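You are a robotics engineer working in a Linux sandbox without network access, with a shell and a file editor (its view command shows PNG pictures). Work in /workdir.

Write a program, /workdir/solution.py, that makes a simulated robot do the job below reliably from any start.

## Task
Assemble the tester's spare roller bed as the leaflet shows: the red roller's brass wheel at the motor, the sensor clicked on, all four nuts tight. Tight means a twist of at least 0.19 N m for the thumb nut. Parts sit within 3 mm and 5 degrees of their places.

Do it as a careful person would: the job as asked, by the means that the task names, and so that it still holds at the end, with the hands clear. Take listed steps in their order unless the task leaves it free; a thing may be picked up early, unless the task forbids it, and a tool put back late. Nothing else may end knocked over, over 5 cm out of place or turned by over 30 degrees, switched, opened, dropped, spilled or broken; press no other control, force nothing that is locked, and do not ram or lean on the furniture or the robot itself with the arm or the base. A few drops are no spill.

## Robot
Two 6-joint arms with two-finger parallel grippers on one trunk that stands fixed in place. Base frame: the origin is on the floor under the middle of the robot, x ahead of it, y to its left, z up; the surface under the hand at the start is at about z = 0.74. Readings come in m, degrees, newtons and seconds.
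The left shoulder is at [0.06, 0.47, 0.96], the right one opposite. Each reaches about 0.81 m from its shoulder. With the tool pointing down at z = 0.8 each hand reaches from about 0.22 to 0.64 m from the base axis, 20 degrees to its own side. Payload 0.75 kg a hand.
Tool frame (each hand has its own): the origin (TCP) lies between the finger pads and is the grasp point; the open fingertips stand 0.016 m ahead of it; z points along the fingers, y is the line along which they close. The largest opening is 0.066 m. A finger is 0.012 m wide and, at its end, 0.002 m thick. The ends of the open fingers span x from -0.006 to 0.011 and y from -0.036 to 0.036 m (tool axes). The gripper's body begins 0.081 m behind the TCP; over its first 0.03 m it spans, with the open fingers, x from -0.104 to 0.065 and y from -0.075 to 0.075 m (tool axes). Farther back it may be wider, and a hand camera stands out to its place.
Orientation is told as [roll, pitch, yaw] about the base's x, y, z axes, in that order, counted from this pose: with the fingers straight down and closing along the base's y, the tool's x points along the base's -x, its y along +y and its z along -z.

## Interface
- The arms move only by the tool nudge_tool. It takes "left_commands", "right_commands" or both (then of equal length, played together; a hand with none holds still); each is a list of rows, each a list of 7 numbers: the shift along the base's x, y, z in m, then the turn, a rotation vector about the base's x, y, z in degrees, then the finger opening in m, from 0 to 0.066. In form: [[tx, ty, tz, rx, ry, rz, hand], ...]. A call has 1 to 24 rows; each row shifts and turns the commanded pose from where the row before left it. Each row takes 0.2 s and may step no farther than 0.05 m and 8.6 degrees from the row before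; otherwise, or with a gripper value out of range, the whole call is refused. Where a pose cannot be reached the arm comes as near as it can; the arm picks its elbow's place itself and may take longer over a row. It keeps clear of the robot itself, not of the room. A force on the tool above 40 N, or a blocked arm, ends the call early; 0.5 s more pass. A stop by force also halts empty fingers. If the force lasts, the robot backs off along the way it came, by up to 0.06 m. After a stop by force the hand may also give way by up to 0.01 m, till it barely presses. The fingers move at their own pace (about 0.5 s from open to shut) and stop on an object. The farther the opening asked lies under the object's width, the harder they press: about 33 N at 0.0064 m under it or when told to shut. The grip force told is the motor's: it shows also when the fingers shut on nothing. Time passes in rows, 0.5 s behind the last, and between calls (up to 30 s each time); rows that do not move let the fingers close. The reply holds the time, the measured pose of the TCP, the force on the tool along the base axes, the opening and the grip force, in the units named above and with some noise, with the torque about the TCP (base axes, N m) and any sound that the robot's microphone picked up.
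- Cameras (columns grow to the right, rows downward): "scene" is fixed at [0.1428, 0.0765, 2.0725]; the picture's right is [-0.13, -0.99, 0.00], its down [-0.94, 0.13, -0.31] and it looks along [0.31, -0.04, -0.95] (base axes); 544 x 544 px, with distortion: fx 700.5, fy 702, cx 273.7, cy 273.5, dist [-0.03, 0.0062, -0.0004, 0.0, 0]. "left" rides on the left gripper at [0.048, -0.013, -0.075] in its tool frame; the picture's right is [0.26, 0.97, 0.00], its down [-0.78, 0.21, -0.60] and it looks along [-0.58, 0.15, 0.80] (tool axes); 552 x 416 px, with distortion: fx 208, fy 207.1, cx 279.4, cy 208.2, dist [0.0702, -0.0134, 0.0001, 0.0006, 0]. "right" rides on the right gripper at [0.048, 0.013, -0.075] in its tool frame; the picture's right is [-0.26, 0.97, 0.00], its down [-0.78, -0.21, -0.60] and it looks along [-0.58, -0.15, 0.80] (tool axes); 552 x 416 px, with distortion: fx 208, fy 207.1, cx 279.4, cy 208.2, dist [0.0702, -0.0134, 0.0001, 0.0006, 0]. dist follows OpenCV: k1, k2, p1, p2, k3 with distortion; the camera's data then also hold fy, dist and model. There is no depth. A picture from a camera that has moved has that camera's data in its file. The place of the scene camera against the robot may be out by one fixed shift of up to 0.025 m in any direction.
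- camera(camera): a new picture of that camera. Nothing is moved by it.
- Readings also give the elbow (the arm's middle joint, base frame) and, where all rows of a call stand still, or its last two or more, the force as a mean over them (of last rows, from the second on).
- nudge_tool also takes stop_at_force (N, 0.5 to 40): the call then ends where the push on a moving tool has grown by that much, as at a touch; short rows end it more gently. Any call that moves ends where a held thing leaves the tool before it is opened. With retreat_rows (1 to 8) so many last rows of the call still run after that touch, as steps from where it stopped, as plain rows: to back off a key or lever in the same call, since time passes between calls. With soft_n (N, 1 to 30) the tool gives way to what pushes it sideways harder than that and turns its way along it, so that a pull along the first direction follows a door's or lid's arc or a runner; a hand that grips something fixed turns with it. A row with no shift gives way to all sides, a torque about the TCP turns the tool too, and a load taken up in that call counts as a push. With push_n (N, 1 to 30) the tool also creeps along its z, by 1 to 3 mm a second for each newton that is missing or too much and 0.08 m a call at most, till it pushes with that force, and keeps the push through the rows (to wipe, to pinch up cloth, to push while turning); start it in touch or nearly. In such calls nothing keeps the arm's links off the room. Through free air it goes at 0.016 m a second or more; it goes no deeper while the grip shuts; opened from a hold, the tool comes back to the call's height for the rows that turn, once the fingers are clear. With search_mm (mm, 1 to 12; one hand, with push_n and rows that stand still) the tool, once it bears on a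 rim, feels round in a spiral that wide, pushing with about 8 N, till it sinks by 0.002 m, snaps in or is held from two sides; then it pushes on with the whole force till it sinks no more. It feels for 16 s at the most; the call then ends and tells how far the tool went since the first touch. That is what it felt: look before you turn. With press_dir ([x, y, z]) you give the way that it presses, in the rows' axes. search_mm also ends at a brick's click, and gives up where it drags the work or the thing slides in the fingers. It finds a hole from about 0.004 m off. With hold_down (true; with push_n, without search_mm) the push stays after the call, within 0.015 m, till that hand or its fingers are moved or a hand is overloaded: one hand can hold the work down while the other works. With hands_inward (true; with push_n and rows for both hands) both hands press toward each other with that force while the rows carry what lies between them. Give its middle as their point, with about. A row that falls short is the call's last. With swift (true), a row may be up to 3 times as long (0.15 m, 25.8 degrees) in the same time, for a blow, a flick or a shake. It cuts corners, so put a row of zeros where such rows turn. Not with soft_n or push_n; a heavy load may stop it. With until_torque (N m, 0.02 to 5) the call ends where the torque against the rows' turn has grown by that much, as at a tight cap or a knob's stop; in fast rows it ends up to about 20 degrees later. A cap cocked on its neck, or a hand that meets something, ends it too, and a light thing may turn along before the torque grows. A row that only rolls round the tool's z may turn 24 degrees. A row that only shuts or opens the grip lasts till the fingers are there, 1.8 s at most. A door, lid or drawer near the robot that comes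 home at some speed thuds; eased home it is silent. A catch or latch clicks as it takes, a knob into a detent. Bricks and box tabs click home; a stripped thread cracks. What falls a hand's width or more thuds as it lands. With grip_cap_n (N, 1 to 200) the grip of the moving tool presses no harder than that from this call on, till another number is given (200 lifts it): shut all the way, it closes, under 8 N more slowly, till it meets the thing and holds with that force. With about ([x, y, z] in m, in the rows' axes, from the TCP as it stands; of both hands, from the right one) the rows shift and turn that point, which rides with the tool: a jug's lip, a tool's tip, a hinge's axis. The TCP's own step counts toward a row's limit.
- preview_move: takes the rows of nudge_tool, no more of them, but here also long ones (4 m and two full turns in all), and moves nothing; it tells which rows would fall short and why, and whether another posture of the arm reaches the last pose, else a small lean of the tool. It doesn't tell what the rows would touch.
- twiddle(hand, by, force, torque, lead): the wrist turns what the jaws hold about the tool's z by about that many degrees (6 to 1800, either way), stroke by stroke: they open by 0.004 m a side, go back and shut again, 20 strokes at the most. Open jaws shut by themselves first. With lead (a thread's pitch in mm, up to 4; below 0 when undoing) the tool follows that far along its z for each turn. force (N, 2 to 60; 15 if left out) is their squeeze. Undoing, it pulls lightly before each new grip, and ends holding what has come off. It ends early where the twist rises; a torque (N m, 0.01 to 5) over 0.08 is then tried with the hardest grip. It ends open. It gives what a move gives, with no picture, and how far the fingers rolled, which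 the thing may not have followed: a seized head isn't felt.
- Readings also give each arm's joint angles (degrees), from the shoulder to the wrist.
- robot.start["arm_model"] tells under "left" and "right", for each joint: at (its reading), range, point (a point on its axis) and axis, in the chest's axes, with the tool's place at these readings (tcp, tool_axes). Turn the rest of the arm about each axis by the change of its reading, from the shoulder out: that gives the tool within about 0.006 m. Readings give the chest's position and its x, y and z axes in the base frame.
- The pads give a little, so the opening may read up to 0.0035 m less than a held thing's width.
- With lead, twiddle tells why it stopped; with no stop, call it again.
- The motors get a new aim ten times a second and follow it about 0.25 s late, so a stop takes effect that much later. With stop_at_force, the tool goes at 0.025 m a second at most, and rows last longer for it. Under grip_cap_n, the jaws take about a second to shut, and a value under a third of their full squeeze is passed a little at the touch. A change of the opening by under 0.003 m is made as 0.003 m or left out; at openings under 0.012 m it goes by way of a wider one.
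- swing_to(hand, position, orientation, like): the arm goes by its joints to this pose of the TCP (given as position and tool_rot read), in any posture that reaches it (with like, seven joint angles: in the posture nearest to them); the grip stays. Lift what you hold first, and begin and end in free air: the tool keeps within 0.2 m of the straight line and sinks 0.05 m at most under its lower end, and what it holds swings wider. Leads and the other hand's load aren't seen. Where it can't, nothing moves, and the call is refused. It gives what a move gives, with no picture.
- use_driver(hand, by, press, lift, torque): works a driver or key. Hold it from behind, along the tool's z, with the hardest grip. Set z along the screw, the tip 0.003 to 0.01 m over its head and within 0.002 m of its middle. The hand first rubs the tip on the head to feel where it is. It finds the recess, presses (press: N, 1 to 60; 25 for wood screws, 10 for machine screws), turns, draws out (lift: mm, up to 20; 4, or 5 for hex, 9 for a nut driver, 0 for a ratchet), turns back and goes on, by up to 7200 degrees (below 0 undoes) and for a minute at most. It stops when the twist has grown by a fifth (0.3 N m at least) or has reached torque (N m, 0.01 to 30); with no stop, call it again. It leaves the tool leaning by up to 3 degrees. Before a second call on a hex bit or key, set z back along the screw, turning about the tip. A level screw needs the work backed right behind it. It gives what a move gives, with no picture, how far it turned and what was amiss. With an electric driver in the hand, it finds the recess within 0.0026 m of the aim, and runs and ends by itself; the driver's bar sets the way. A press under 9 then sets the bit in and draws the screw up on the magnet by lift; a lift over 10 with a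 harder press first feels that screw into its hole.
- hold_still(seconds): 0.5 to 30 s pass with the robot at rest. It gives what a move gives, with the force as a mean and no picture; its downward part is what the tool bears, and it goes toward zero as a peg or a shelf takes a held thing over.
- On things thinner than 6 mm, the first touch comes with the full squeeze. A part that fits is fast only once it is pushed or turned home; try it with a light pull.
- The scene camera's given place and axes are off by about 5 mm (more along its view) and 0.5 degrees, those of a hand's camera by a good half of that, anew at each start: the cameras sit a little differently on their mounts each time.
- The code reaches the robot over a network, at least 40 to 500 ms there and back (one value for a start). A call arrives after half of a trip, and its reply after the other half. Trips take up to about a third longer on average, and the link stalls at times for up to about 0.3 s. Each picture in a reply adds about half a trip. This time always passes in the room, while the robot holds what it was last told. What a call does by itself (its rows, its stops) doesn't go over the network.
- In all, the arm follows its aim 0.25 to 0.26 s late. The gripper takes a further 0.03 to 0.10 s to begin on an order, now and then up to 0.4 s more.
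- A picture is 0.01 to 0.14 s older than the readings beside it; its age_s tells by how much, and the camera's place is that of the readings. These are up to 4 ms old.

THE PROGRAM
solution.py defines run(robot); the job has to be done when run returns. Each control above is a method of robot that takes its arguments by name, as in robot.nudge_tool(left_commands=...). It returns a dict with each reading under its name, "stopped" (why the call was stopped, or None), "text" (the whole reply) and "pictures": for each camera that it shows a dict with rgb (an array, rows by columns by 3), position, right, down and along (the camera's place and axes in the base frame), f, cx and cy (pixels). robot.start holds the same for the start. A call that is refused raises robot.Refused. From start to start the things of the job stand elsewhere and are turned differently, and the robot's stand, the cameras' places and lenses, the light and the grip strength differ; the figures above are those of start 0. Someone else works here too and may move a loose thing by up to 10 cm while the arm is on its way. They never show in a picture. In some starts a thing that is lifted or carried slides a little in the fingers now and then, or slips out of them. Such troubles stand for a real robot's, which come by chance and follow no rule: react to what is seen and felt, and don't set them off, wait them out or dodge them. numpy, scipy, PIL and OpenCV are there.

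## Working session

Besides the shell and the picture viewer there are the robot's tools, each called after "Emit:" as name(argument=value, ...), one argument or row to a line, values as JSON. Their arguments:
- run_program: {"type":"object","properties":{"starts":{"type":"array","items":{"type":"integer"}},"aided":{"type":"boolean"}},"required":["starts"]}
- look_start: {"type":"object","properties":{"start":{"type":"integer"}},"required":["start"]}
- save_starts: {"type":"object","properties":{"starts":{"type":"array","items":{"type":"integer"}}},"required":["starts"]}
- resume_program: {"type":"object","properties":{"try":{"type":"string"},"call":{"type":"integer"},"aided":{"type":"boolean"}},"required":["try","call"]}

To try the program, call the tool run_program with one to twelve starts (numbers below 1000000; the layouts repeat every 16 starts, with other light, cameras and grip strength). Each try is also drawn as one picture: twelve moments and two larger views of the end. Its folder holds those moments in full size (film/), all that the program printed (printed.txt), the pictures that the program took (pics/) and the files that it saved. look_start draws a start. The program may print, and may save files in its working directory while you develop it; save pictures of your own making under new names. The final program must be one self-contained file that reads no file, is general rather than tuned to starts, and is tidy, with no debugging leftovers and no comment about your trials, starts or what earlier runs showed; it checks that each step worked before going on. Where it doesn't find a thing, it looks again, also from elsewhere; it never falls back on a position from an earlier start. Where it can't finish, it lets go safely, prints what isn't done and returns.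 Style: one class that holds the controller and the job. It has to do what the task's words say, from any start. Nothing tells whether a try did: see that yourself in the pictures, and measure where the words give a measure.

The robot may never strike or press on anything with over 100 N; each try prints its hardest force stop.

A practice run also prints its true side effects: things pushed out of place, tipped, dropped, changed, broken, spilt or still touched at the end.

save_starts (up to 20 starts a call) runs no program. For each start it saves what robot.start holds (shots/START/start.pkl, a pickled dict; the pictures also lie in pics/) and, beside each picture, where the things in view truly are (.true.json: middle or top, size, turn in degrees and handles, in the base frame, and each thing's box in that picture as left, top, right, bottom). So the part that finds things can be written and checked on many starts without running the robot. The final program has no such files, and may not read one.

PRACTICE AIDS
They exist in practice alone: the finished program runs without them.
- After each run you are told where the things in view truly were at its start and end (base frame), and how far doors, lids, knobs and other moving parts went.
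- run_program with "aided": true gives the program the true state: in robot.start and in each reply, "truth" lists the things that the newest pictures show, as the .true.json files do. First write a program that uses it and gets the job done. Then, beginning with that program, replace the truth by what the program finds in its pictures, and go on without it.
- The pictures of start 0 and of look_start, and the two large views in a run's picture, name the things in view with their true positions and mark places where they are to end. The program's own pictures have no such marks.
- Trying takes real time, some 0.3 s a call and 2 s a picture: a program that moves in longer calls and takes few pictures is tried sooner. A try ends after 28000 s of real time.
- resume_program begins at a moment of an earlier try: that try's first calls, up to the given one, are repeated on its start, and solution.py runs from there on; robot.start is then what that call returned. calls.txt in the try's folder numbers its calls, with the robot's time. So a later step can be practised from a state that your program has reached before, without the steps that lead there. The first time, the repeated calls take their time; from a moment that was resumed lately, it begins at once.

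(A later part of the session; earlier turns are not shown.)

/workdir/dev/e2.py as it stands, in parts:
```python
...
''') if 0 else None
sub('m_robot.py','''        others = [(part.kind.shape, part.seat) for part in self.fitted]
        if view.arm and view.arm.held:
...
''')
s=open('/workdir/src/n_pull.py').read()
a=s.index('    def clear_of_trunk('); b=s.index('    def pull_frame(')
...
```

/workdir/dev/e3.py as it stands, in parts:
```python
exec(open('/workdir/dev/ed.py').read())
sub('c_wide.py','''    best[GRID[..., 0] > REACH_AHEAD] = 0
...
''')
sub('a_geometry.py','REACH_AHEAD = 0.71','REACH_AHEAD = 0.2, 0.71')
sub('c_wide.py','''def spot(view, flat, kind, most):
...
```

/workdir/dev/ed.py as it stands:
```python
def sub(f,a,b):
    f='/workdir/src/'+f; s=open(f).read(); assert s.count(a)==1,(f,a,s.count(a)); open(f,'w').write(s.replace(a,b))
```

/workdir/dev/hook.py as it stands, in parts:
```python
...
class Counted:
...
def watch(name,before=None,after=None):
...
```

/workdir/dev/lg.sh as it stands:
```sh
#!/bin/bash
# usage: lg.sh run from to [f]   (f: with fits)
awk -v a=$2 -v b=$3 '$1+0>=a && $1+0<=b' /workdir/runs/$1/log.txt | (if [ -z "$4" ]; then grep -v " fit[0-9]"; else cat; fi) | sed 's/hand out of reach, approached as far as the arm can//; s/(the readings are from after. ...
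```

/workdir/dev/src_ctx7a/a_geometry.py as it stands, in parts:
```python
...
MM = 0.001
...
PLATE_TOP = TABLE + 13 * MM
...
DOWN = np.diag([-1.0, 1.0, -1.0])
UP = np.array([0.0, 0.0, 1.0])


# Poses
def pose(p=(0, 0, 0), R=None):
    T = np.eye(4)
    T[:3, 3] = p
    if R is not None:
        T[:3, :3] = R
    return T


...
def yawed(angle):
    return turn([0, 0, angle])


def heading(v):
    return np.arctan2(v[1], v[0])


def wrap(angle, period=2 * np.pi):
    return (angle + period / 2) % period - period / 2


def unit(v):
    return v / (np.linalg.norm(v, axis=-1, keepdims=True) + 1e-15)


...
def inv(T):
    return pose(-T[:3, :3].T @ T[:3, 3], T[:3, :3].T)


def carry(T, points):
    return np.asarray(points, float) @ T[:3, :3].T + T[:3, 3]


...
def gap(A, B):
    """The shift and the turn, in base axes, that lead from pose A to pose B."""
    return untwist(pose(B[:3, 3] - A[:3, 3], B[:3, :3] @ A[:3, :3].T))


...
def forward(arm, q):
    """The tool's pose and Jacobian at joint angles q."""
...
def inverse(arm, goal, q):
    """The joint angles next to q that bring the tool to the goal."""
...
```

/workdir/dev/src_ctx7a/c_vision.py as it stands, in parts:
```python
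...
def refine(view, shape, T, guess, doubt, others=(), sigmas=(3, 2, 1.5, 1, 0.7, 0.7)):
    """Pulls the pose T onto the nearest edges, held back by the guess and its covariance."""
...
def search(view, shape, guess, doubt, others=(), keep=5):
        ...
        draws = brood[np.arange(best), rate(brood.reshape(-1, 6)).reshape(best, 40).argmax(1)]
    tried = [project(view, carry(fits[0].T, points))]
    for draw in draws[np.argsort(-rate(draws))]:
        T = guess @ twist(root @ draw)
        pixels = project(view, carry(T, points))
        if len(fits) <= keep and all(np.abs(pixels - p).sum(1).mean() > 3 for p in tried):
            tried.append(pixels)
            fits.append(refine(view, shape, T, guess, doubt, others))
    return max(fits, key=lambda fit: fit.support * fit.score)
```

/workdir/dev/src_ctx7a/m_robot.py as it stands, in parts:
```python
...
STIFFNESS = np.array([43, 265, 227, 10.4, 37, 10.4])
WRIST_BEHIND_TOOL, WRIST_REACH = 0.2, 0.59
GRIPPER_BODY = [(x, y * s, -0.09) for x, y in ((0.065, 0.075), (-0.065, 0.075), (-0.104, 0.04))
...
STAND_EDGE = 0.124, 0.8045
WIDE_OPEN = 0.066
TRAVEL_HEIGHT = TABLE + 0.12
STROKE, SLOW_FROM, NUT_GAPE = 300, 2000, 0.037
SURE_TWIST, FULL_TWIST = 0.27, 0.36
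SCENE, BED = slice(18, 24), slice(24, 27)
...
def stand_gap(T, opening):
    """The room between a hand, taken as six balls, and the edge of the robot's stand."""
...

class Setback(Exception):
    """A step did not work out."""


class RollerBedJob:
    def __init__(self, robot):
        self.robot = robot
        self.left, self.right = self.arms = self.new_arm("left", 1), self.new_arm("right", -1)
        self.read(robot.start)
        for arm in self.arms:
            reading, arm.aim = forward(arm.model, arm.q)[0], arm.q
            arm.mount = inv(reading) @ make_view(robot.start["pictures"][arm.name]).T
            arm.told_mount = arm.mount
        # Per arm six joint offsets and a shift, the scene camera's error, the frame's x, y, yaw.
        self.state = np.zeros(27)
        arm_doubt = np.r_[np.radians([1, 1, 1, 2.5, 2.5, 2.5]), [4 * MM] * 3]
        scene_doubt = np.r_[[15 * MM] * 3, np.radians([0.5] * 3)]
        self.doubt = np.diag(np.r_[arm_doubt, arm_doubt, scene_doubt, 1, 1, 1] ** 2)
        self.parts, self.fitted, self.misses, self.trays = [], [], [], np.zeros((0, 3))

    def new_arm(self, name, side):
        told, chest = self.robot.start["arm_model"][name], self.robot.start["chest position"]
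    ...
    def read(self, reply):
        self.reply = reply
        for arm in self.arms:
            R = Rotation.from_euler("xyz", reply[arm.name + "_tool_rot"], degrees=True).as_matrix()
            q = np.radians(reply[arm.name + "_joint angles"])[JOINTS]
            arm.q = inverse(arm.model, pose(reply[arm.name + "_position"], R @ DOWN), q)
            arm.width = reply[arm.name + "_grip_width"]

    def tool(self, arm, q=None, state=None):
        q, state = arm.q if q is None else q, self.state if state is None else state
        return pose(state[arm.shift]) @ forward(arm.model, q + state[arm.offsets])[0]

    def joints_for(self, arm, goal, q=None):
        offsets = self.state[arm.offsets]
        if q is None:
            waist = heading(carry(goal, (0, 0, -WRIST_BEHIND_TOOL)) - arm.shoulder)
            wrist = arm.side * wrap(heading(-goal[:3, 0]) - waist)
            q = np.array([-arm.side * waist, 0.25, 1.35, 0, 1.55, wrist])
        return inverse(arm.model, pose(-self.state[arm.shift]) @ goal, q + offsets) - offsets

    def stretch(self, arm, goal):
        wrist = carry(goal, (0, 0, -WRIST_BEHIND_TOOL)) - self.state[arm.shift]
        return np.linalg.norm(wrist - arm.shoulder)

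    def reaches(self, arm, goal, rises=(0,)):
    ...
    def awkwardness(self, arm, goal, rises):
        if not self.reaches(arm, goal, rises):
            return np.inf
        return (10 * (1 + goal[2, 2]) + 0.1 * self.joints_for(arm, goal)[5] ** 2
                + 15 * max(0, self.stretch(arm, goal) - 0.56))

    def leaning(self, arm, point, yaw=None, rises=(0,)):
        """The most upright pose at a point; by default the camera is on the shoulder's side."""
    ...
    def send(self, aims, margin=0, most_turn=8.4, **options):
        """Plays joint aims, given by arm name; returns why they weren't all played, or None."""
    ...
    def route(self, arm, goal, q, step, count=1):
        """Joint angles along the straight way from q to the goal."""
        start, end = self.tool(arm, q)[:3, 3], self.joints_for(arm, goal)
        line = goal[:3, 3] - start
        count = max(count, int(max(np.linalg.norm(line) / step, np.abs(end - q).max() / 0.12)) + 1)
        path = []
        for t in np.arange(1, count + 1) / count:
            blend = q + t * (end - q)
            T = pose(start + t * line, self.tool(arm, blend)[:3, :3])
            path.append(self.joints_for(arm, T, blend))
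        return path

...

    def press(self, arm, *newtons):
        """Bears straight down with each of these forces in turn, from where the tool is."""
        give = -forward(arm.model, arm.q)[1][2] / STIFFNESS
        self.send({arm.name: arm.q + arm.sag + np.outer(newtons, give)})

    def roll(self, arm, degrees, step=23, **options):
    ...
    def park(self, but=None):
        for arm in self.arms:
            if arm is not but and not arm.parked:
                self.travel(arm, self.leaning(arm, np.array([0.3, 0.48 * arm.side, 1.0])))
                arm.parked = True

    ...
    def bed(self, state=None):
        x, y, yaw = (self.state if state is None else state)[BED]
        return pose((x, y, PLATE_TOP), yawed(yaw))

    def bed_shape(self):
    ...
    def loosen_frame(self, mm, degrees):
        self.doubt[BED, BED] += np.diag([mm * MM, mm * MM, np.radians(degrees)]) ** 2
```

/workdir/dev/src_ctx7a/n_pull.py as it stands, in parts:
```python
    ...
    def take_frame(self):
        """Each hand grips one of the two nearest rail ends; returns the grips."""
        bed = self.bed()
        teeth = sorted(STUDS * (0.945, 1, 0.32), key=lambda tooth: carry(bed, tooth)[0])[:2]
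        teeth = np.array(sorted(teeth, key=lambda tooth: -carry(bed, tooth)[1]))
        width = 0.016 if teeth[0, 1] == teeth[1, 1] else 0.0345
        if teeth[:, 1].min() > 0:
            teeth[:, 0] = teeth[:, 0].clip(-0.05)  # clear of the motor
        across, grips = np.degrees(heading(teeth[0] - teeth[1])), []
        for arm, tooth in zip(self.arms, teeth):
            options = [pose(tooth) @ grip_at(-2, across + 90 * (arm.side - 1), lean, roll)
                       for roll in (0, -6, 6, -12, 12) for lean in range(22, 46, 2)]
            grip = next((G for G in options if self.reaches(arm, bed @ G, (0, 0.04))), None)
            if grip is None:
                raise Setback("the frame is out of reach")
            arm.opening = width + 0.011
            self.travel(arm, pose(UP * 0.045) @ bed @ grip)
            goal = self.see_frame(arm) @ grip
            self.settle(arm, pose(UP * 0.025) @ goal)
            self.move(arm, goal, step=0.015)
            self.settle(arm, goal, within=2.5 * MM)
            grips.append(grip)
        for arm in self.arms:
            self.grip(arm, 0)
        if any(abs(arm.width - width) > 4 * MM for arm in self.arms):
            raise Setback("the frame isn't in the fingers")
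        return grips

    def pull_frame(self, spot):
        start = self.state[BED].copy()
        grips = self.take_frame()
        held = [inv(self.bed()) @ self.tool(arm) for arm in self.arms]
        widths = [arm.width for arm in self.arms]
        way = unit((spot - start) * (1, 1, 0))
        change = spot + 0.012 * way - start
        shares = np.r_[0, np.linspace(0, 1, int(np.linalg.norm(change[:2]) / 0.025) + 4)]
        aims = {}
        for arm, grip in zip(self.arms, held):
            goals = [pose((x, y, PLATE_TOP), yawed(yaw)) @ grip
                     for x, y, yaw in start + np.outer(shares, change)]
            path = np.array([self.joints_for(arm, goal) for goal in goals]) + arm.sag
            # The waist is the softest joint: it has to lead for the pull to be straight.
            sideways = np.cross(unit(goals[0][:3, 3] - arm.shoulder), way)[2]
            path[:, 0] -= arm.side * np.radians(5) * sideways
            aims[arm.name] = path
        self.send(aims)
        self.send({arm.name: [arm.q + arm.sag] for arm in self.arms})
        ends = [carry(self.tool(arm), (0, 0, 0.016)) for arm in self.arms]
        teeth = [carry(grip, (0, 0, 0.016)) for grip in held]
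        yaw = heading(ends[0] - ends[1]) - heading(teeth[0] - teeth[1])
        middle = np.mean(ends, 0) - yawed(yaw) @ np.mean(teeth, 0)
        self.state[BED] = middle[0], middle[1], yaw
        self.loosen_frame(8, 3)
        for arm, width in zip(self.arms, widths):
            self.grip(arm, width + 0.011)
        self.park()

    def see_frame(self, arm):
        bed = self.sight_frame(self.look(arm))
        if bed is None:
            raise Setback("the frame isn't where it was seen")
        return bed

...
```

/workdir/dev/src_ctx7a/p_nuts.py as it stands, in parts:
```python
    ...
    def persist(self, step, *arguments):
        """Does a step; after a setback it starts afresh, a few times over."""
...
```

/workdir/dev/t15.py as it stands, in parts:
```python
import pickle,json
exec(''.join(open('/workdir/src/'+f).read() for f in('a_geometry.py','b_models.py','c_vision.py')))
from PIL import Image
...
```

```bash
cd /workdir; cat > dev/e1.py <<'EOF'
exec(open('/workdir/dev/ed.py').read())
# polish
sub('c_vision.py','''    return max(fits, key=lambda fit: fit.support * fit.score)
''','''    best = max(fits, key=lambda fit: fit.support * fit.score)
    return refine(view, shape, best.T, guess, doubt, others, sigmas=(1.5, 1, 1, 0.7, 0.7))
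''')
# reach clamp
sub('m_robot.py','WRIST_BEHIND_TOOL, WRIST_REACH = 0.2, 0.59','WRIST_BEHIND_TOOL, WRIST_REACH, ARM_LENGTH = 0.2, 0.59, 0.601')
sub('m_robot.py','''    def joints_for(self, arm, goal, q=None):
        offsets = self.state[arm.offsets]
        if q is None:
            waist = heading(carry(goal, (0, 0, -WRIST_BEHIND_TOOL)) - arm.shoulder)
            wrist = arm.side * wrap(heading(-goal[:3, 0]) - waist)
            q = np.array([-arm.side * waist, 0.25, 1.35, 0, 1.55, wrist])
        return inverse(arm.model, pose(-self.state[arm.shift]) @ goal, q + offsets) - offsets

    def stretch(self, arm, goal):
        wrist = carry(goal, (0, 0, -WRIST_BEHIND_TOOL)) - self.state[arm.shift]
        return np.linalg.norm(wrist - arm.shoulder)
''','''    def wrist_for(self, arm, goal):
        """The way from the shoulder to the wrist when the tool is at the goal."""
        return carry(goal, (0, 0, -WRIST_BEHIND_TOOL)) - self.state[arm.shift] - arm.shoulder

    def stretch(self, arm, goal):
        return np.linalg.norm(self.wrist_for(arm, goal))

    def joints_for(self, arm, goal, q=None):
        """The joint angles that bring the tool to the goal, or as near as the arm is long."""
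        offsets, wrist = self.state[arm.offsets], self.wrist_for(arm, goal)
        if q is None:
            roll = wrap(heading(-goal[:3, 0]) - heading(wrist))
            q = np.array([-arm.side * heading(wrist), 0.25, 1.35, 0, 1.55, arm.side * roll])
        short = unit(wrist) * max(0, np.linalg.norm(wrist) - ARM_LENGTH)
        return inverse(arm.model, pose(-self.state[arm.shift] - short) @ goal, q + offsets) - offsets
''')
sub('m_robot.py','''        return (10 * (1 + goal[2, 2]) + 0.1 * self.joints_for(arm, goal)[5] ** 2
                + 15 * max(0, self.stretch(arm, goal) - 0.56))
''','''        return (10 * (1 + goal[2, 2]) + 0.1 * self.joints_for(arm, goal)[5] ** 2
                + 50 * max(0, self.stretch(arm, goal) - 0.565)
                + 50 * max(0, 0.025 - stand_gap(goal, 0.03)))
''')
sub('m_robot.py','''        line = goal[:3, 3] - start
''','''        if np.abs(gap(self.tool(arm, end), goal)).max() > 0.02:
            raise Setback("a place is out of reach")
        line = goal[:3, 3] - start
''')
sub('m_robot.py','''    def press(self, arm, *newtons):
        """Bears straight down with each of these forces in turn, from where the tool is."""
        give = -forward(arm.model, arm.q)[1][2] / STIFFNESS
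        self.send({arm.name: arm.q + arm.sag + np.outer(newtons, give)})
''','''    def give(self, arm):
        """How far the joints' aims have to lead for each newton of downward push."""
        return -forward(arm.model, arm.q)[1][2] / STIFFNESS

    def press(self, arm, *newtons):
        """Bears straight down with each of these forces in turn, from where the tool is."""
        self.send({arm.name: arm.q + arm.sag + np.outer(newtons, self.give(arm))})
''')
sub('m_robot.py','''        x, y, yaw = (self.state if state is None else state)[BED]
        return pose((x, y, PLATE_TOP), yawed(yaw))
''','''        return frame_at(*(self.state if state is None else state)[BED])
''')
sub('m_robot.py','''class Setback(Exception):''','''def frame_at(x, y, yaw):
    return pose((x, y, PLATE_TOP), yawed(yaw))


class Setback(Exception):''')
sub('m_robot.py','''        self.parts, self.fitted, self.misses, self.trays = [], [], [], np.zeros((0, 3))
''','''        self.parts, self.fitted, self.misses, self.trays = [], [], [], np.zeros((0, 3))
        self.least_merit, self.attempt = FAIR_MERIT, 0
''')
sub('m_robot.py','''WIDE_OPEN = 0.066
''','''WIDE_OPEN = 0.066
FAIR_MERIT = 1.15
''')
# closed-loop pull
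s=open('/workdir/src/n_pull.py').read()
a=s.index('    def pull_frame'); b=s.index('    def see_frame')
s=s[:a]+'''    def feel_frame(self, held):
        """Takes the held frame's place from where the fingertips are."""
        ends = [carry(self.tool(arm), FINGERTIPS) for arm in self.arms]
        teeth = [carry(grip, FINGERTIPS) for grip in held]
        yaw = heading(ends[0] - ends[1]) - heading(teeth[0] - teeth[1])
        x, y, _ = np.mean(ends, 0) - yawed(yaw) @ np.mean(teeth, 0)
        self.state[BED] += x - self.state[BED][0], y - self.state[BED][1], wrap(yaw - self.state[BED][2])

    def pull_frame(self, spot):
        """Pulls in short stages; the aims lead by as much as the soft joints have fallen behind."""
        start = self.state[BED].copy()
        self.take_frame()
        held = [inv(self.bed()) @ self.tool(arm) for arm in self.arms]
        widths = [arm.width for arm in self.arms]
        stages = int(np.linalg.norm((spot - start)[:2]) / 0.025) + 1
        leads, steer = np.zeros((2, 6)), np.zeros(3)
        self.loosen_frame(8, 3)
        for stage in range(1, stages + 8):
            wanted = start + min(stage / stages, 1) * (spot - start)
            angles = [self.joints_for(arm, frame_at(*wanted + steer) @ grip)
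                      for arm, grip in zip(self.arms, held)]
            if self.send({arm.name: [(arm.aim + q + lead + arm.sag) / 2, q + lead + arm.sag]
                          for arm, q, lead in zip(self.arms, angles, leads)}):
                break
            self.feel_frame(held)
            behind = wanted - self.state[BED]
            if stage >= stages and np.linalg.norm(behind * (1, 0.6, 0.06)) < 4 * MM:
                break
            for arm, lead, grip in zip(self.arms, leads, held):
                lag = self.joints_for(arm, frame_at(*wanted) @ grip) - arm.q
                lead[:] = (lead + 0.6 * lag).clip(-0.15, 0.15)
            steer[2] = np.clip(steer[2] + behind[2], -0.15, 0.15)
        self.send({arm.name: [arm.q + arm.sag] for arm in self.arms})
        if min(arm.width for arm in self.arms) > 0.005:
            self.feel_frame(held)
        for arm, width in zip(self.arms, widths):
            self.grip(arm, width + 0.011)
        self.park()

'''+s[b:]
s=s.replace('''rail ends; returns the grips."""''','''rail ends."""''').replace('''        across, grips = np.degrees(heading(teeth[0] - teeth[1])), []
''','''        across = np.degrees(heading(teeth[0] - teeth[1]))
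''').replace('''            grips.append(grip)
''','').replace('''        return grips

    def feel''','''
    def feel''')
open('/workdir/src/n_pull.py','w').write(s)
sub('a_geometry.py','''UP = np.array([0.0, 0.0, 1.0])
''','''UP = np.array([0.0, 0.0, 1.0])
FINGERTIPS = np.array([0.0, 0.0, 0.016])
''')
EOF
python3 dev/e1.py; cat > dev/x2.py <<'EOF'
exec(open('/workdir/dev/hook.py').read())
watch('feel_frame',None,lambda s,r,h:((s.state[BED]*(1e3,1e3,57.3)).round(1),[np.round(s.reply[a.name+'_force']) for a in s.arms],[round(a.width*1e3,1) for a in s.arms]))
def run(robot):
    global JOB
    JOB=j=RollerBedJob(Counted(robot)); j.persist(j.calibrate); j.persist(j.bring_frame_near)
EOF
echo "exec(open('/workdir/dev/x2.py').read())" > solution.py; python3 -c "exec(open('/workdir/dev/x2.py').read())"
```

```text
(no output)
```

Emit:
run_program(
  starts=[17,20,21,24,26,30],
  aided=true,
)

```text
start 17: the program ran to its end; ended at 166 s after 79 calls; force stops 0; side effects: none; picture: runs/039_start17/film.png
truly, at the start (base frame, m): roller bed frame middle [0.515, -0.01, 0.77], turned -171.0 degrees; drive roller middle [0.529, 0.25, 0.759], turned -77.0 degrees; idle roller middle [0.5, 0.342, 0.759], turned -77.0 degrees; idle roller middle [0.511, 0.295, 0.759], turned -77.0 degrees; idle roller middle [0.533, 0.202, 0.759], turned -77.0 degrees; clamp bar middle [0.53, -0.285, 0.758], turned -90.0 degrees; clamp bar middle [0.58, -0.285, 0.758], turned -90.0 degrees; speed sensor middle [0.455, -0.385, 0.756], turned -90.0 degrees; thumb nut middle [0.465, -0.183, 0.751], turned 90.0 degrees; thumb nut middle [0.443, -0.235, 0.751], turned 90.0 degrees; thumb nut middle [0.465, -0.287, 0.751], turned 90.0 degrees; thumb nut middle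 [0.392, -0.339, 0.747], turned 19.0 degrees; roller tray middle [0.517, 0.271, 0.748], turned -77.0 degrees; clamp tray middle [0.51, -0.285, 0.746], turned -90.0 degrees
truly, at the end (base frame, m): roller bed frame middle [0.361, -0.027, 0.77], turned 179.0 degrees; drive roller middle [0.529, 0.25, 0.759], turned -77.0 degrees; idle roller middle [0.5, 0.342, 0.759], turned -77.0 degrees; idle roller middle [0.511, 0.295, 0.759], turned -77.0 degrees; idle roller middle [0.533, 0.202, 0.759], turned -77.0 degrees; clamp bar middle [0.53, -0.285, 0.758], turned -90.0 degrees; clamp bar middle [0.58, -0.285, 0.758], turned -90.0 degrees; speed sensor middle [0.455, -0.385, 0.756], turned -90.0 degrees; thumb nut middle [0.465, -0.183, 0.751], turned 90.0 degrees; thumb nut middle [0.443, -0.235, 0.751], turned 90.0 degrees; thumb nut middle [0.465, -0.287, 0.751], turned 90.0 degrees; thumb nut middle [0.392, -0.339, 0.747], turned 19.0 degrees; playmat middle [0.486, 0.512, 0.76], its own corners [[0.415, 0.606, 0.745], [0.433, 0.428, 0.746], [0.558, 0.417, 0.778], [0.546, 0.606, 0.745]], 29% lying open; mat tray middle [0.485, 0.515, 0.757], turned -90.0 degrees; red plug middle [0.295, 0.732, 0.746], turned 0.0 degrees; roller tray middle [0.517, 0.271, 0.748], turned -77.0 degrees

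start 20: the program ran to its end; ended at 190 s after 104 calls; force stops 0; side effects: none; picture: runs/039_start20/film.png
truly, at the start (base frame, m): roller bed frame middle [0.573, 0.027, 0.77], turned 5.0 degrees; drive roller middle [0.568, 0.295, 0.759], turned -87.0 degrees; idle roller middle [0.556, 0.39, 0.759], turned -87.0 degrees; idle roller middle [0.558, 0.342, 0.759], turned -87.0 degrees; idle roller middle [0.562, 0.247, 0.759], turned -87.0 degrees; clamp bar middle [0.522, -0.264, 0.758], turned -89.0 degrees; clamp bar middle [0.625, -0.26, 0.756], turned -112.0 degrees; speed sensor middle [0.348, -0.315, 0.752], turned -136.0 degrees; thumb nut middle [0.465, -0.133, 0.751], turned 90.0 degrees; thumb nut middle [0.443, -0.185, 0.751], turned 90.0 degrees; thumb nut middle [0.451, -0.226, 0.751], turned 167.0 degrees; thumb nut middle [0.353, -0.232, 0.747], turned -62.0 degrees; roller tray middle [0.559, 0.317, 0.748], turned -87.0 degrees; clamp tray middle [0.51, -0.235, 0.746], turned -90.0 degrees; playmat middle [0.486, 0.562, 0.76], its own corners [[0.415, 0.656, 0.745], [0.433, 0.478, 0.746], [0.558, 0.467, 0.778], [0.546, 0.656, 0.745]], 29% lying open
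truly, at the end (base frame, m): roller bed frame middle [0.361, 0.014, 0.77], turned -1.0 degrees; drive roller middle [0.568, 0.295, 0.759], turned -87.0 degrees; idle roller middle [0.556, 0.39, 0.759], turned -87.0 degrees; idle roller middle [0.558, 0.342, 0.759], turned -87.0 degrees; idle roller middle [0.562, 0.247, 0.759], turned -87.0 degrees; clamp bar middle [0.522, -0.264, 0.758], turned -89.0 degrees; clamp bar middle [0.625, -0.26, 0.756], turned -112.0 degrees; speed sensor middle [0.348, -0.315, 0.752], turned -136.0 degrees; thumb nut middle [0.465, -0.133, 0.751], turned 90.0 degrees; thumb nut middle [0.443, -0.185, 0.751], turned 90.0 degrees; thumb nut middle [0.451, -0.226, 0.751], turned 167.0 degrees; thumb nut middle [0.353, -0.232, 0.747], turned -62.0 degrees; playmat middle [0.486, 0.562, 0.76], its own corners [[0.415, 0.656, 0.745], [0.433, 0.478, 0.746], [0.558, 0.467, 0.778], [0.546, 0.656, 0.745]], 29% lying open; mat tray middle [0.485, 0.565, 0.757], turned -90.0 degrees; roller tray middle [0.559, 0.317, 0.748], turned -87.0 degrees; clamp tray middle [0.51, -0.235, 0.746], turned -90.0 degrees

start 21: the program ran to its end; ended at 194 s after 99 calls; force stops 0; side effects: none; picture: runs/039_start21/film.png
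truly, at the start (base frame, m): roller bed frame middle [0.417, 0.027, 0.77], turned 178.0 degrees; drive roller middle [0.554, 0.238, 0.759], turned -89.0 degrees; idle roller middle [0.545, 0.334, 0.759], turned -89.0 degrees; idle roller middle [0.546, 0.286, 0.759], turned -89.0 degrees; idle roller middle [0.547, 0.19, 0.759], turned -89.0 degrees; clamp bar middle [0.524, -0.264, 0.758], turned 97.0 degrees; clamp bar middle [0.58, -0.285, 0.758], turned -90.0 degrees; speed sensor middle [0.455, -0.385, 0.756], turned -90.0 degrees; thumb nut middle [0.465, -0.183, 0.751], turned 90.0 degrees; thumb nut middle [0.443, -0.235, 0.751], turned 90.0 degrees; thumb nut middle [0.448, -0.332, 0.751], turned -92.0 degrees; thumb nut middle [0.363, -0.344, 0.747], turned -167.0 degrees; clamp tray middle [0.51, -0.285, 0.746], turned -90.0 degrees; roller tray middle [0.546, 0.261, 0.748], turned -89.0 degrees; roller bed leaflet middle [0.794, -0.107, 0.873], turned -89.0 degrees
truly, at the end (base frame, m): roller bed frame middle [0.376, -0.005, 0.77], turned -177.0 degrees; drive roller middle [0.554, 0.238, 0.759], turned -89.0 degrees; idle roller middle [0.545, 0.334, 0.759], turned -89.0 degrees; idle roller middle [0.546, 0.286, 0.759], turned -89.0 degrees; idle roller middle [0.547, 0.19, 0.759], turned -89.0 degrees; clamp bar middle [0.524, -0.264, 0.758], turned 97.0 degrees; clamp bar middle [0.58, -0.285, 0.758], turned -90.0 degrees; speed sensor middle [0.455, -0.385, 0.756], turned -90.0 degrees; thumb nut middle [0.465, -0.183, 0.751], turned 90.0 degrees; thumb nut middle [0.443, -0.235, 0.751], turned 90.0 degrees; thumb nut middle [0.448, -0.332, 0.751], turned -92.0 degrees; thumb nut middle [0.363, -0.344, 0.747], turned -167.0 degrees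; playmat middle [0.486, 0.512, 0.76], its own corners [[0.415, 0.606, 0.745], [0.433, 0.428, 0.746], [0.558, 0.417, 0.778], [0.546, 0.606, 0.745]], 29% lying open; mat tray middle [0.485, 0.515, 0.757], turned -90.0 degrees; clamp tray middle [0.51, -0.285, 0.746], turned -90.0 degrees; roller tray middle [0.546, 0.261, 0.748], turned -89.0 degrees

start 24: the program ran to its end; ended at 253 s after 110 calls; force stops 0; side effects: none; picture: runs/039_start24/film.png
truly, at the start (base frame, m): roller bed frame middle [0.546, -0.016, 0.77], turned 3.0 degrees; drive roller middle [0.588, 0.235, 0.759], turned -111.0 degrees; idle roller middle [0.615, 0.327, 0.759], turned -111.0 degrees; idle roller middle [0.598, 0.283, 0.759], turned -111.0 degrees; idle roller middle [0.563, 0.193, 0.759], turned -111.0 degrees; clamp bar middle [0.58, -0.285, 0.758], turned -90.0 degrees; clamp bar middle [0.63, -0.285, 0.758], turned -90.0 degrees; speed sensor middle [0.437, -0.403, 0.752], turned 117.0 degrees; thumb nut middle [0.515, -0.183, 0.751], turned 90.0 degrees; thumb nut middle [0.493, -0.235, 0.751], turned 90.0 degrees; thumb nut middle [0.487, -0.294, 0.751], turned -21.0 degrees; thumb nut middle [0.405, -0.345, 0.747], turned -83.0 degrees; roller tray middle [0.589, 0.259, 0.748], turned -111.0 degrees; clamp tray middle [0.56, -0.285, 0.746], turned -90.0 degrees
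truly, at the end (base frame, m): roller bed frame middle [0.367, 0.007, 0.77], turned -1.0 degrees; drive roller middle [0.588, 0.235, 0.759], turned -111.0 degrees; idle roller middle [0.615, 0.327, 0.759], turned -111.0 degrees; idle roller middle [0.598, 0.283, 0.759], turned -111.0 degrees; idle roller middle [0.563, 0.193, 0.759], turned -111.0 degrees; clamp bar middle [0.58, -0.285, 0.758], turned -90.0 degrees; clamp bar middle [0.63, -0.285, 0.758], turned -90.0 degrees; speed sensor middle [0.437, -0.403, 0.752], turned 117.0 degrees; thumb nut middle [0.515, -0.183, 0.751], turned 90.0 degrees; thumb nut middle [0.493, -0.235, 0.751], turned 90.0 degrees; thumb nut middle [0.487, -0.294, 0.751], turned -21.0 degrees; thumb nut middle [0.405, -0.345, 0.747], turned -83.0 degrees; playmat middle [0.536, 0.512, 0.76], its own corners [[0.465, 0.606, 0.745], [0.483, 0.428, 0.746], [0.608, 0.417, 0.778], [0.596, 0.606, 0.745]], 29% lying open; mat tray middle [0.535, 0.515, 0.757], turned -90.0 degrees; clamp tray middle [0.56, -0.285, 0.746], turned -90.0 degrees; roller tray middle [0.589, 0.259, 0.748], turned -111.0 degrees

start 26: the program ran to its end; ended at 208 s after 115 calls; force stops 0; side effects: none; picture: runs/039_start26/film.png
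truly, at the start (base frame, m): roller bed frame middle [0.576, -0.051, 0.77], turned 17.0 degrees; drive roller middle [0.546, 0.183, 0.759], turned -93.0 degrees; idle roller middle [0.543, 0.28, 0.759], turned -93.0 degrees; idle roller middle [0.54, 0.232, 0.759], turned -93.0 degrees; idle roller middle [0.535, 0.136, 0.759], turned -93.0 degrees; clamp bar middle [0.577, -0.447, 0.758], turned -88.0 degrees; clamp bar middle [0.67, -0.346, 0.757], turned -72.0 degrees; speed sensor middle [0.375, -0.423, 0.752], turned 63.0 degrees; thumb nut middle [0.515, -0.233, 0.751], turned 90.0 degrees; thumb nut middle [0.493, -0.285, 0.751], turned 90.0 degrees; thumb nut middle [0.436, -0.352, 0.747], turned -28.0 degrees; thumb nut middle [0.471, -0.412, 0.751], turned 68.0 degrees; clamp tray middle [0.56, -0.335, 0.746], turned -90.0 degrees; roller tray middle [0.539, 0.207, 0.748], turned -93.0 degrees
truly, at the end (base frame, m): roller bed frame middle [0.348, -0.008, 0.77], turned 0.0 degrees; drive roller middle [0.546, 0.183, 0.759], turned -93.0 degrees; idle roller middle [0.543, 0.28, 0.759], turned -93.0 degrees; idle roller middle [0.54, 0.232, 0.759], turned -93.0 degrees; idle roller middle [0.535, 0.136, 0.759], turned -93.0 degrees; clamp bar middle [0.577, -0.447, 0.758], turned -88.0 degrees; clamp bar middle [0.67, -0.346, 0.757], turned -72.0 degrees; speed sensor middle [0.375, -0.423, 0.752], turned 63.0 degrees; thumb nut middle [0.515, -0.233, 0.751], turned 90.0 degrees; thumb nut middle [0.493, -0.285, 0.751], turned 90.0 degrees; thumb nut middle [0.436, -0.352, 0.747], turned -28.0 degrees; thumb nut middle [0.471, -0.412, 0.751], turned 68.0 degrees; playmat middle [0.536, 0.462, 0.76], its own corners [[0.465, 0.556, 0.745], [0.483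, 0.378, 0.746], [0.608, 0.367, 0.778], [0.596, 0.556, 0.745]], 29% lying open; mat tray middle [0.535, 0.465, 0.757], turned -90.0 degrees; clamp tray middle [0.56, -0.335, 0.746], turned -90.0 degrees; roller tray middle [0.539, 0.207, 0.748], turned -93.0 degrees

start 30: the program ran to its end; ended at 222 s after 111 calls; force stops 0; side effects: none; picture: runs/039_start30/film.png
truly, at the start (base frame, m): roller bed frame middle [0.459, -0.05, 0.77], turned -7.0 degrees; drive roller middle [0.55, 0.204, 0.759], turned -80.0 degrees; idle roller middle [0.525, 0.297, 0.759], turned -80.0 degrees; idle roller middle [0.534, 0.25, 0.759], turned -80.0 degrees; idle roller middle [0.55, 0.156, 0.759], turned -80.0 degrees; clamp bar middle [0.527, -0.367, 0.758], turned 79.0 degrees; clamp bar middle [0.606, -0.388, 0.758], turned 78.0 degrees; speed sensor middle [0.455, -0.435, 0.756], turned -90.0 degrees; thumb nut middle [0.465, -0.233, 0.751], turned 90.0 degrees; thumb nut middle [0.443, -0.285, 0.751], turned 90.0 degrees; thumb nut middle [0.428, -0.328, 0.751], turned 90.0 degrees; thumb nut middle [0.386, -0.398, 0.747], turned 30.0 degrees; roller tray middle [0.538, 0.225, 0.748], turned -80.0 degrees; clamp tray middle [0.51, -0.335, 0.746], turned -90.0 degrees
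truly, at the end (base frame, m): roller bed frame middle [0.353, -0.001, 0.77], turned -1.0 degrees; drive roller middle [0.55, 0.204, 0.759], turned -80.0 degrees; idle roller middle [0.525, 0.297, 0.759], turned -80.0 degrees; idle roller middle [0.534, 0.25, 0.759], turned -80.0 degrees; idle roller middle [0.55, 0.156, 0.759], turned -80.0 degrees; clamp bar middle [0.527, -0.367, 0.758], turned 79.0 degrees; clamp bar middle [0.606, -0.388, 0.758], turned 78.0 degrees; speed sensor middle [0.455, -0.435, 0.756], turned -90.0 degrees; thumb nut middle [0.465, -0.233, 0.751], turned 90.0 degrees; thumb nut middle [0.443, -0.285, 0.751], turned 90.0 degrees; thumb nut middle [0.428, -0.328, 0.751], turned 90.0 degrees; thumb nut middle [0.386, -0.398, 0.747], turned 30.0 degrees; playmat middle [0.486, 0.462, 0.76], its own corners [[0.415, 0.556, 0.745], [0.433, 0.378, 0.746], [0.558, 0.367, 0.778], [0.546, 0.556, 0.745]], 29% lying open; mat tray middle [0.485, 0.465, 0.757], turned -90.0 degrees; clamp tray middle [0.51, -0.335, 0.746], turned -90.0 degrees; roller tray middle [0.538, 0.225, 0.748], turned -80.0 degrees
```

```bash
cd /workdir; for s in 17 20 21 24; do echo == $s; dev/lg.sh 039_start$s 23 200 | sed 's/array//g; s/feel_frame//' | cut -c1-150 | head -42; done
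```

```text
== 17
23 spot_parts -> scene ssor(459 -374 1.70) rler(523 258 1.48) iler(535 212 1.42) iler(501 352 1.39) iler(512 305 1.37) cbar(534 -275 1.66) cbar(584 -2
23 bring_frame_near ==== t52
23 best_spot -> [ 0.51 0.02 -2.98] [ 0.36 -0. -3.14] 382.9
36  -> [ 506.8 16.3 -170.8] [([ 17., -14., 0.]), ([19., 14., 0.])] [34.5, 34.8]
37  -> [ 482.1 11.9 -173.6] [([ 17., -16., -7.]), ([21., 18., -4.])] [34.5, 34.8]
38  -> [ 459.3 8.7 -174.6] [([ 18., -15., -1.]), ([ 23., 18., -11.])] [34.5, 34.8]
39  -> [ 439.1 5.7 -175.4] [([ 18., -13., -6.]), ([23., 15., -8.])] [34.5, 35.0]
40  -> [ 417.5 3.2 -176.5] [([20., -9., -1.]), ([24., 9., 0.])] [34.3, 35.2]
41  -> [ 395.4 1.1 -177.3] [([17., -1., 4.]), ([27., 3., 3.])] [34.5, 35.2]
42 STOPPED stopped in row 2 (right hand): the arm was blocked; the commanded pose is now the measured one ['persist', 'bring_frame_near', 'pull_frame'
45  -> [ 382.4 0.9 -178.3] [([-3., 1., -0.]), ([ 4., 1., -2.])] [34.5, 35.0]
52 find_frame -> [ 0.38 0. -3.11]
52 best_spot -> [ 0.38 0. -3.11] [ 0.36 -0. -3.14] 30.8
67  -> [ 383.7 1.8 -178.1] [([ 8., -7., 0.]), ([12., 11., -0.])] [34.5, 34.5]
68  -> [ 375.5 -1.1 -178.4] [([ 13., -13., 1.]), ([18., 16., -5.])] [34.5, 35.2]
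69  -> [ 368.7 -2.6 -179.7] [([11., -9., 0.]), ([18., 10., -2.])] [34.5, 35.2]
70  -> [ 365.9 -3.1 -180.1] [([ 14., -12., 0.]), ([18., 12., -1.])] [34.5, 35.0]
71  -> [ 363.9 -3.4 -180.3] [([ 14., -11., -0.]), ([17., 12., -2.])] [34.5, 34.8]
72  -> [ 363.6 -3.2 -180.5] [([ 0., -3., -1.]), ([-2., -4., -1.])] [34.5, 34.5]
79 find_frame -> [ 0.36 -0. -3.15]
79 best_spot -> [ 0.36 -0. -3.15] [ 0.36 -0. -3.14] 0.5
79 bring_frame_near -> [ 0.36 -0. -3.15] unhandy 14.4
== 20
23 spot_parts -> scene ssor(352 -318 1.75) rler(563 292 1.70) iler(560 340 1.62) iler(559 388 1.58) iler(569 244 1.50) cbar(526 -268 1.68) cbar(631 -2
23 bring_frame_near ==== t48
23 best_spot -> [0.58 0.01 0.08] [ 0.36 -0. 0. ] 584.7
35  -> [566.4 6.7 4. ] [([ 20., -15., -1.]), ([19., 15., 1.])] [34.7, 34.7]
36  -> [539.9 3.7 2.2] [([ 26., -16., -3.]), ([23., 15., -0.])] [34.9, 34.6]
37  -> [516.6 1.6 2.5] [([ 23., -10., -2.]), ([23., 16., -8.])] [34.9, 34.6]
38  -> [494.3 -0.2 2.4] [([ 23., -10., -3.]), ([20., 11., 0.])] [35.1, 34.6]
39  -> [470.2 -1.9 1.7] [([22., -9., -6.]), ([18., 6., 2.])] [35.1, 34.6]
40  -> [446.4 -2.7 1.1] [([20., -1., 2.]), ([16., 2., 4.])] [35.3, 34.6]
41 STOPPED stopped in row 2 (left hand): the arm was blocked; the commanded pose is now the measured one ['persist', 'bring_frame_near', 'pull_frame',
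44  -> [421.6 -4.7 0.5] [([ 1., -1., -5.]), ([-2., -2., -2.])] [34.9, 34.6]
50 find_frame -> [ 0.42 -0.01 0.01]
50 best_spot -> [ 0.42 -0.01 0.01] [ 0.36 -0. 0. ] 113.2
61  -> [419.9 -5. 0.2] [([ 17., -16., -3.]), ([16., 16., -3.])] [34.7, 34.7]
62  -> [397.2 -7.2 -1.2] [([ 20., -15., -4.]), ([16., 13., -0.])] [34.9, 34.6]
63  -> [374.2 -7.3 -1. ] [([ 22., -14., -9.]), ([16., 12., -5.])] [35.3, 34.4]
64  -> [365.9 -7.2 -0.3] [([17., -5., -2.]), ([12., 8., -2.])] [34.9, 34.6]
65  -> [365.8 -7.2 -0.3] [([16., -3., -1.]), ([12., 0., 5.])] [34.9, 34.6]
66  -> [365.7 -7. -0.3] [([16., 3., 4.]), ([ 9., -6., 9.])] [34.9, 34.6]
67  -> [365.8 -6.9 -0.3] [([14., 9., 7.]), ([ 5., -13., 14.])] [34.9, 34.6]
68  -> [365.9 -6.5 -0.3] [([14., 11., 8.]), ([ 4., -18., 18.])] [34.7, 34.6]
69  -> [365.9 -6.8 -0.3] [([12., 15., 14.]), ([ 6., -19., 20.])] [34.6, 34.6]
70  -> [366.1 -6.3 -0.1] [([10., 18., 18.]), ([ 8., -19., 21.])] [34.6, 34.6]
71  -> [366.4 -6.7 -0.2] [([ 4., -4., 0.]), ([ 1., 1., -2.])] [34.6, 34.6]
78 find_frame -> [ 0.37 -0.01 -0. ]
78 best_spot -> [ 0.37 -0.01 -0. ] [ 0.36 -0. 0. ] 6.0
92  -> [366.2 -7.2 -0.1] [([ 10., -11., -0.]), ([3., 1., 0.])] [34.6, 34.6]
93  -> [366.2 -7.2 -0.2] [([ 11., -14., -3.]), ([ 5., 2., -0.])] [34.6, 34.6]
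94  -> [366. -7. -0.1] [([ 15., -20., -6.]), ([ 7., 2., -0.])] [34.6, 34.6]
95  -> [364.7 -6.1 -0.3] [([ 14., -17., -7.]), ([ 9., 6., -1.])] [34.6, 34.6]
96  -> [363.2 -5.3 -0.4] [([ 16., -18., -7.]), ([8., 5., 0.])] [34.6, 34.6]
97  -> [363.1 -5.4 -0.4] [([-2., 2., -1.]), ([-2., -1., -0.])] [34.6, 34.6]
104 find_frame -> [ 0.36 -0.01 -0.01]
104 bring_frame_near -> [ 0.36 -0.01 -0.01] unhandy 17.4
== 21
23 find_frame -> [0.42 0.04 3.1 ]
24 spot_parts -> scene ssor(451 -390 1.66) rler(551 233 1.69) iler(552 184 1.63) iler(552 330 1.60) iler(552 281 1.58) cbar(522 -270 1.68) cbar(578 -2
24 bring_frame_near ==== t50
24 best_spot -> [0.42 0.04 3.1 ] [ 0.36 -0. 3.14] 149.9
37  -> [412.2 32.8 179.4] [([ 4., 4., 10.]), ([17., 21., -4.])] [34.5, 34.8]
38 STOPPED stopped in row 2 (right hand): the held thing left the tool; the commanded pose is now the measured one ['persist', 'bring_frame_near', 'pu
48 find_frame -> [0.41 0.03 3.17]
48 best_spot -> [0.41 0.03 3.17] [ 0.36 -0. 3.14] 106.6
60  -> [400.7 26.1 182. ] [([2., 6., 5.]), ([16., 22., -4.])] [34.5, 34.8]
61  -> [391.4 14.7 183.2] [([3., 8., 5.]), ([19., 16., -8.])] [34.8, 34.8]
62 STOPPED stopped in row 2 (right hand): the held thing left the tool; the commanded pose is now the measured one ['persist', 'bring_frame_near', 'pu
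72 find_frame -> [0.39 0.02 3.2 ]
72 best_spot -> [0.39 0.02 3.2 ] [ 0.36 -0. 3.14] 59.6
85  -> [386. 14.7 184.1] [([-2., 7., -0.]), ([15., 20., -5.])] [34.5, 35.1]
86  -> [379.1 5.4 183.6] [([ 1., 7., -1.]), ([20., 16., -9.])] [35.1, 35.7]
87  -> [375.3 3.3 182.7] [([ 3., 4., -0.]), ([22., 11., -4.])] [36.0, 35.4]
88  -> [374.4 2.8 182.4] [([ 1., 7., -0.]), ([20., 2., 1.])] [36.0, 35.4]
89 STOPPED stopped in row 2 (right hand): the held thing left the tool; the commanded pose is now the measured one ['persist', 'bring_frame_near', 'pu
99 find_frame -> [0.37 0.01 3.19]
99 bring_frame_near -> [0.37 0.01 3.19] unhandy 34.3
== 24
23 spot_parts -> scene ssor(436 -399 1.71) rler(580 242 1.54) iler(614 332 1.54) iler(563 197 1.52) iler(597 287 1.51) cbar(580 -280 1.67) cbar(630 -2
23 bring_frame_near ==== t59
23 best_spot -> [ 0.55 -0.03 0.05] [ 0.36 -0. 0. ] 448.8
39  -> [536.9 -29.1 2.1] [([ 21., -18., -0.]), ([17., 12., -0.])] [34.8, 34.6]
40  -> [515.3 -26.5 0.4] [([ 22., -16., -7.]), ([18., 10., 1.])] [35.1, 34.6]
41  -> [493.1 -24.2 0.4] [([ 21., -16., -7.]), ([20., 11., -5.])] [34.6, 34.6]
42  -> [471.7 -23.7 0.4] [([ 23., -10., 3.]), ([21., 7., 1.])] [34.6, 34.6]
43  -> [446.2 -19.2 1. ] [([24., -6., 4.]), ([17., 2., -1.])] [34.3, 34.6]
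44  -> [419.8 -14.8 1.1] [([24., 1., 8.]), ([20., -2., 5.])] [33.5, 34.3]
45 STOPPED stopped in row 2 (left hand): the arm was blocked; the commanded pose is now the measured one ['persist', 'bring_frame_near', 'pull_frame',
48  -> [407.5 -16.5 -2.5] [([-3., 3., -4.]), ([ 1., -0., -1.])] [17.7, 34.6]
55 find_frame -> [ 0.41 -0.01 0. ]
55 best_spot -> [ 0.41 -0.01 0. ] [ 0.36 -0. -0. ] 72.2
68  -> [399.7 -13.6 -0.7] [([ 17., -20., -11.]), ([12., 11., -5.])] [34.8, 34.6]
69  -> [381.4 -8.9 -1.6] [([ 18., -18., -10.]), ([17., 16., -6.])] [35.1, 34.6]
70  -> [372.2 -9.1 -1.1] [([18., -6., -2.]), ([15., 6., 0.])] [35.1, 34.6]
71  -> [371.7 -9. -1.1] [([15., 2., 5.]), ([12., 0., 2.])] [35.1, 34.6]
72  -> [370.1 -8.8 -0.9] [([16., -4., -4.]), ([13., -1., 0.])] [35.1, 34.6]
73  -> [369.5 -8.7 -0.7] [([21., 2., 8.]), ([16., -1., 0.])] [35.1, 34.6]
74  -> [369.4 -8.5 -0.7] [([16., 9., 13.]), ([14., -2., 2.])] [35.1, 34.6]
75  -> [369.4 -9.2 -0.8] [([16., 5., 10.]), ([15., -7., 8.])] [35.1, 34.6]
76  -> [369.3 -9.2 -0.8] [([16., 10., 14.]), ([14., -8., 10.])] [35.1, 34.8]
77  -> [369.7 -9.5 -1. ] [([ 1., 1., -2.]), ([ 4., 5., -1.])] [35.1, 34.6]
84 find_frame -> [ 0.37 -0.01 -0.02]
84 best_spot -> [ 0.37 -0.01 -0.02] [ 0.36 -0. 0. ] 13.0
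96  -> [369.4 -11.2 -0.9] [([ 14., -18., -4.]), ([-1., -9., 3.])] [34.6, 34.6]
97  -> [368.3 -10.1 -1.2] [([ 15., -18., -7.]), ([-1., -5., -2.])] [34.8, 34.6]
98  -> [366. -8.6 -1.3] [([ 16., -16., -6.]), ([-0., -4., -1.])] [35.1, 34.6]
99  -> [365.4 -7.7 -1.2] [([ 17., -14., -4.]), ([ 2., -2., 0.])] [35.4, 34.8]
100  -> [364.5 -7.9 -1.2] [([ 18., -14., -4.]), ([ 1., -1., -1.])] [35.4, 35.1]
101  -> [364.3 -7.7 -1.1] [([ 21., -15., -6.]), ([5., 1., 0.])] [35.6, 35.1]
102  -> [363.2 -6.7 -0.8] [([18., -9., -1.]), ([5., 4., 0.])] [35.4, 35.1]
103  -> [363.5 -6.6 -0.7] [([ 3., -4., -0.]), ([-2., -4., 0.])] [35.4, 35.1]
110 find_frame -> [ 0.37 -0. -0.01]
110 bring_frame_near -> [ 0.37 -0. -0.01] unhandy 18.6
```

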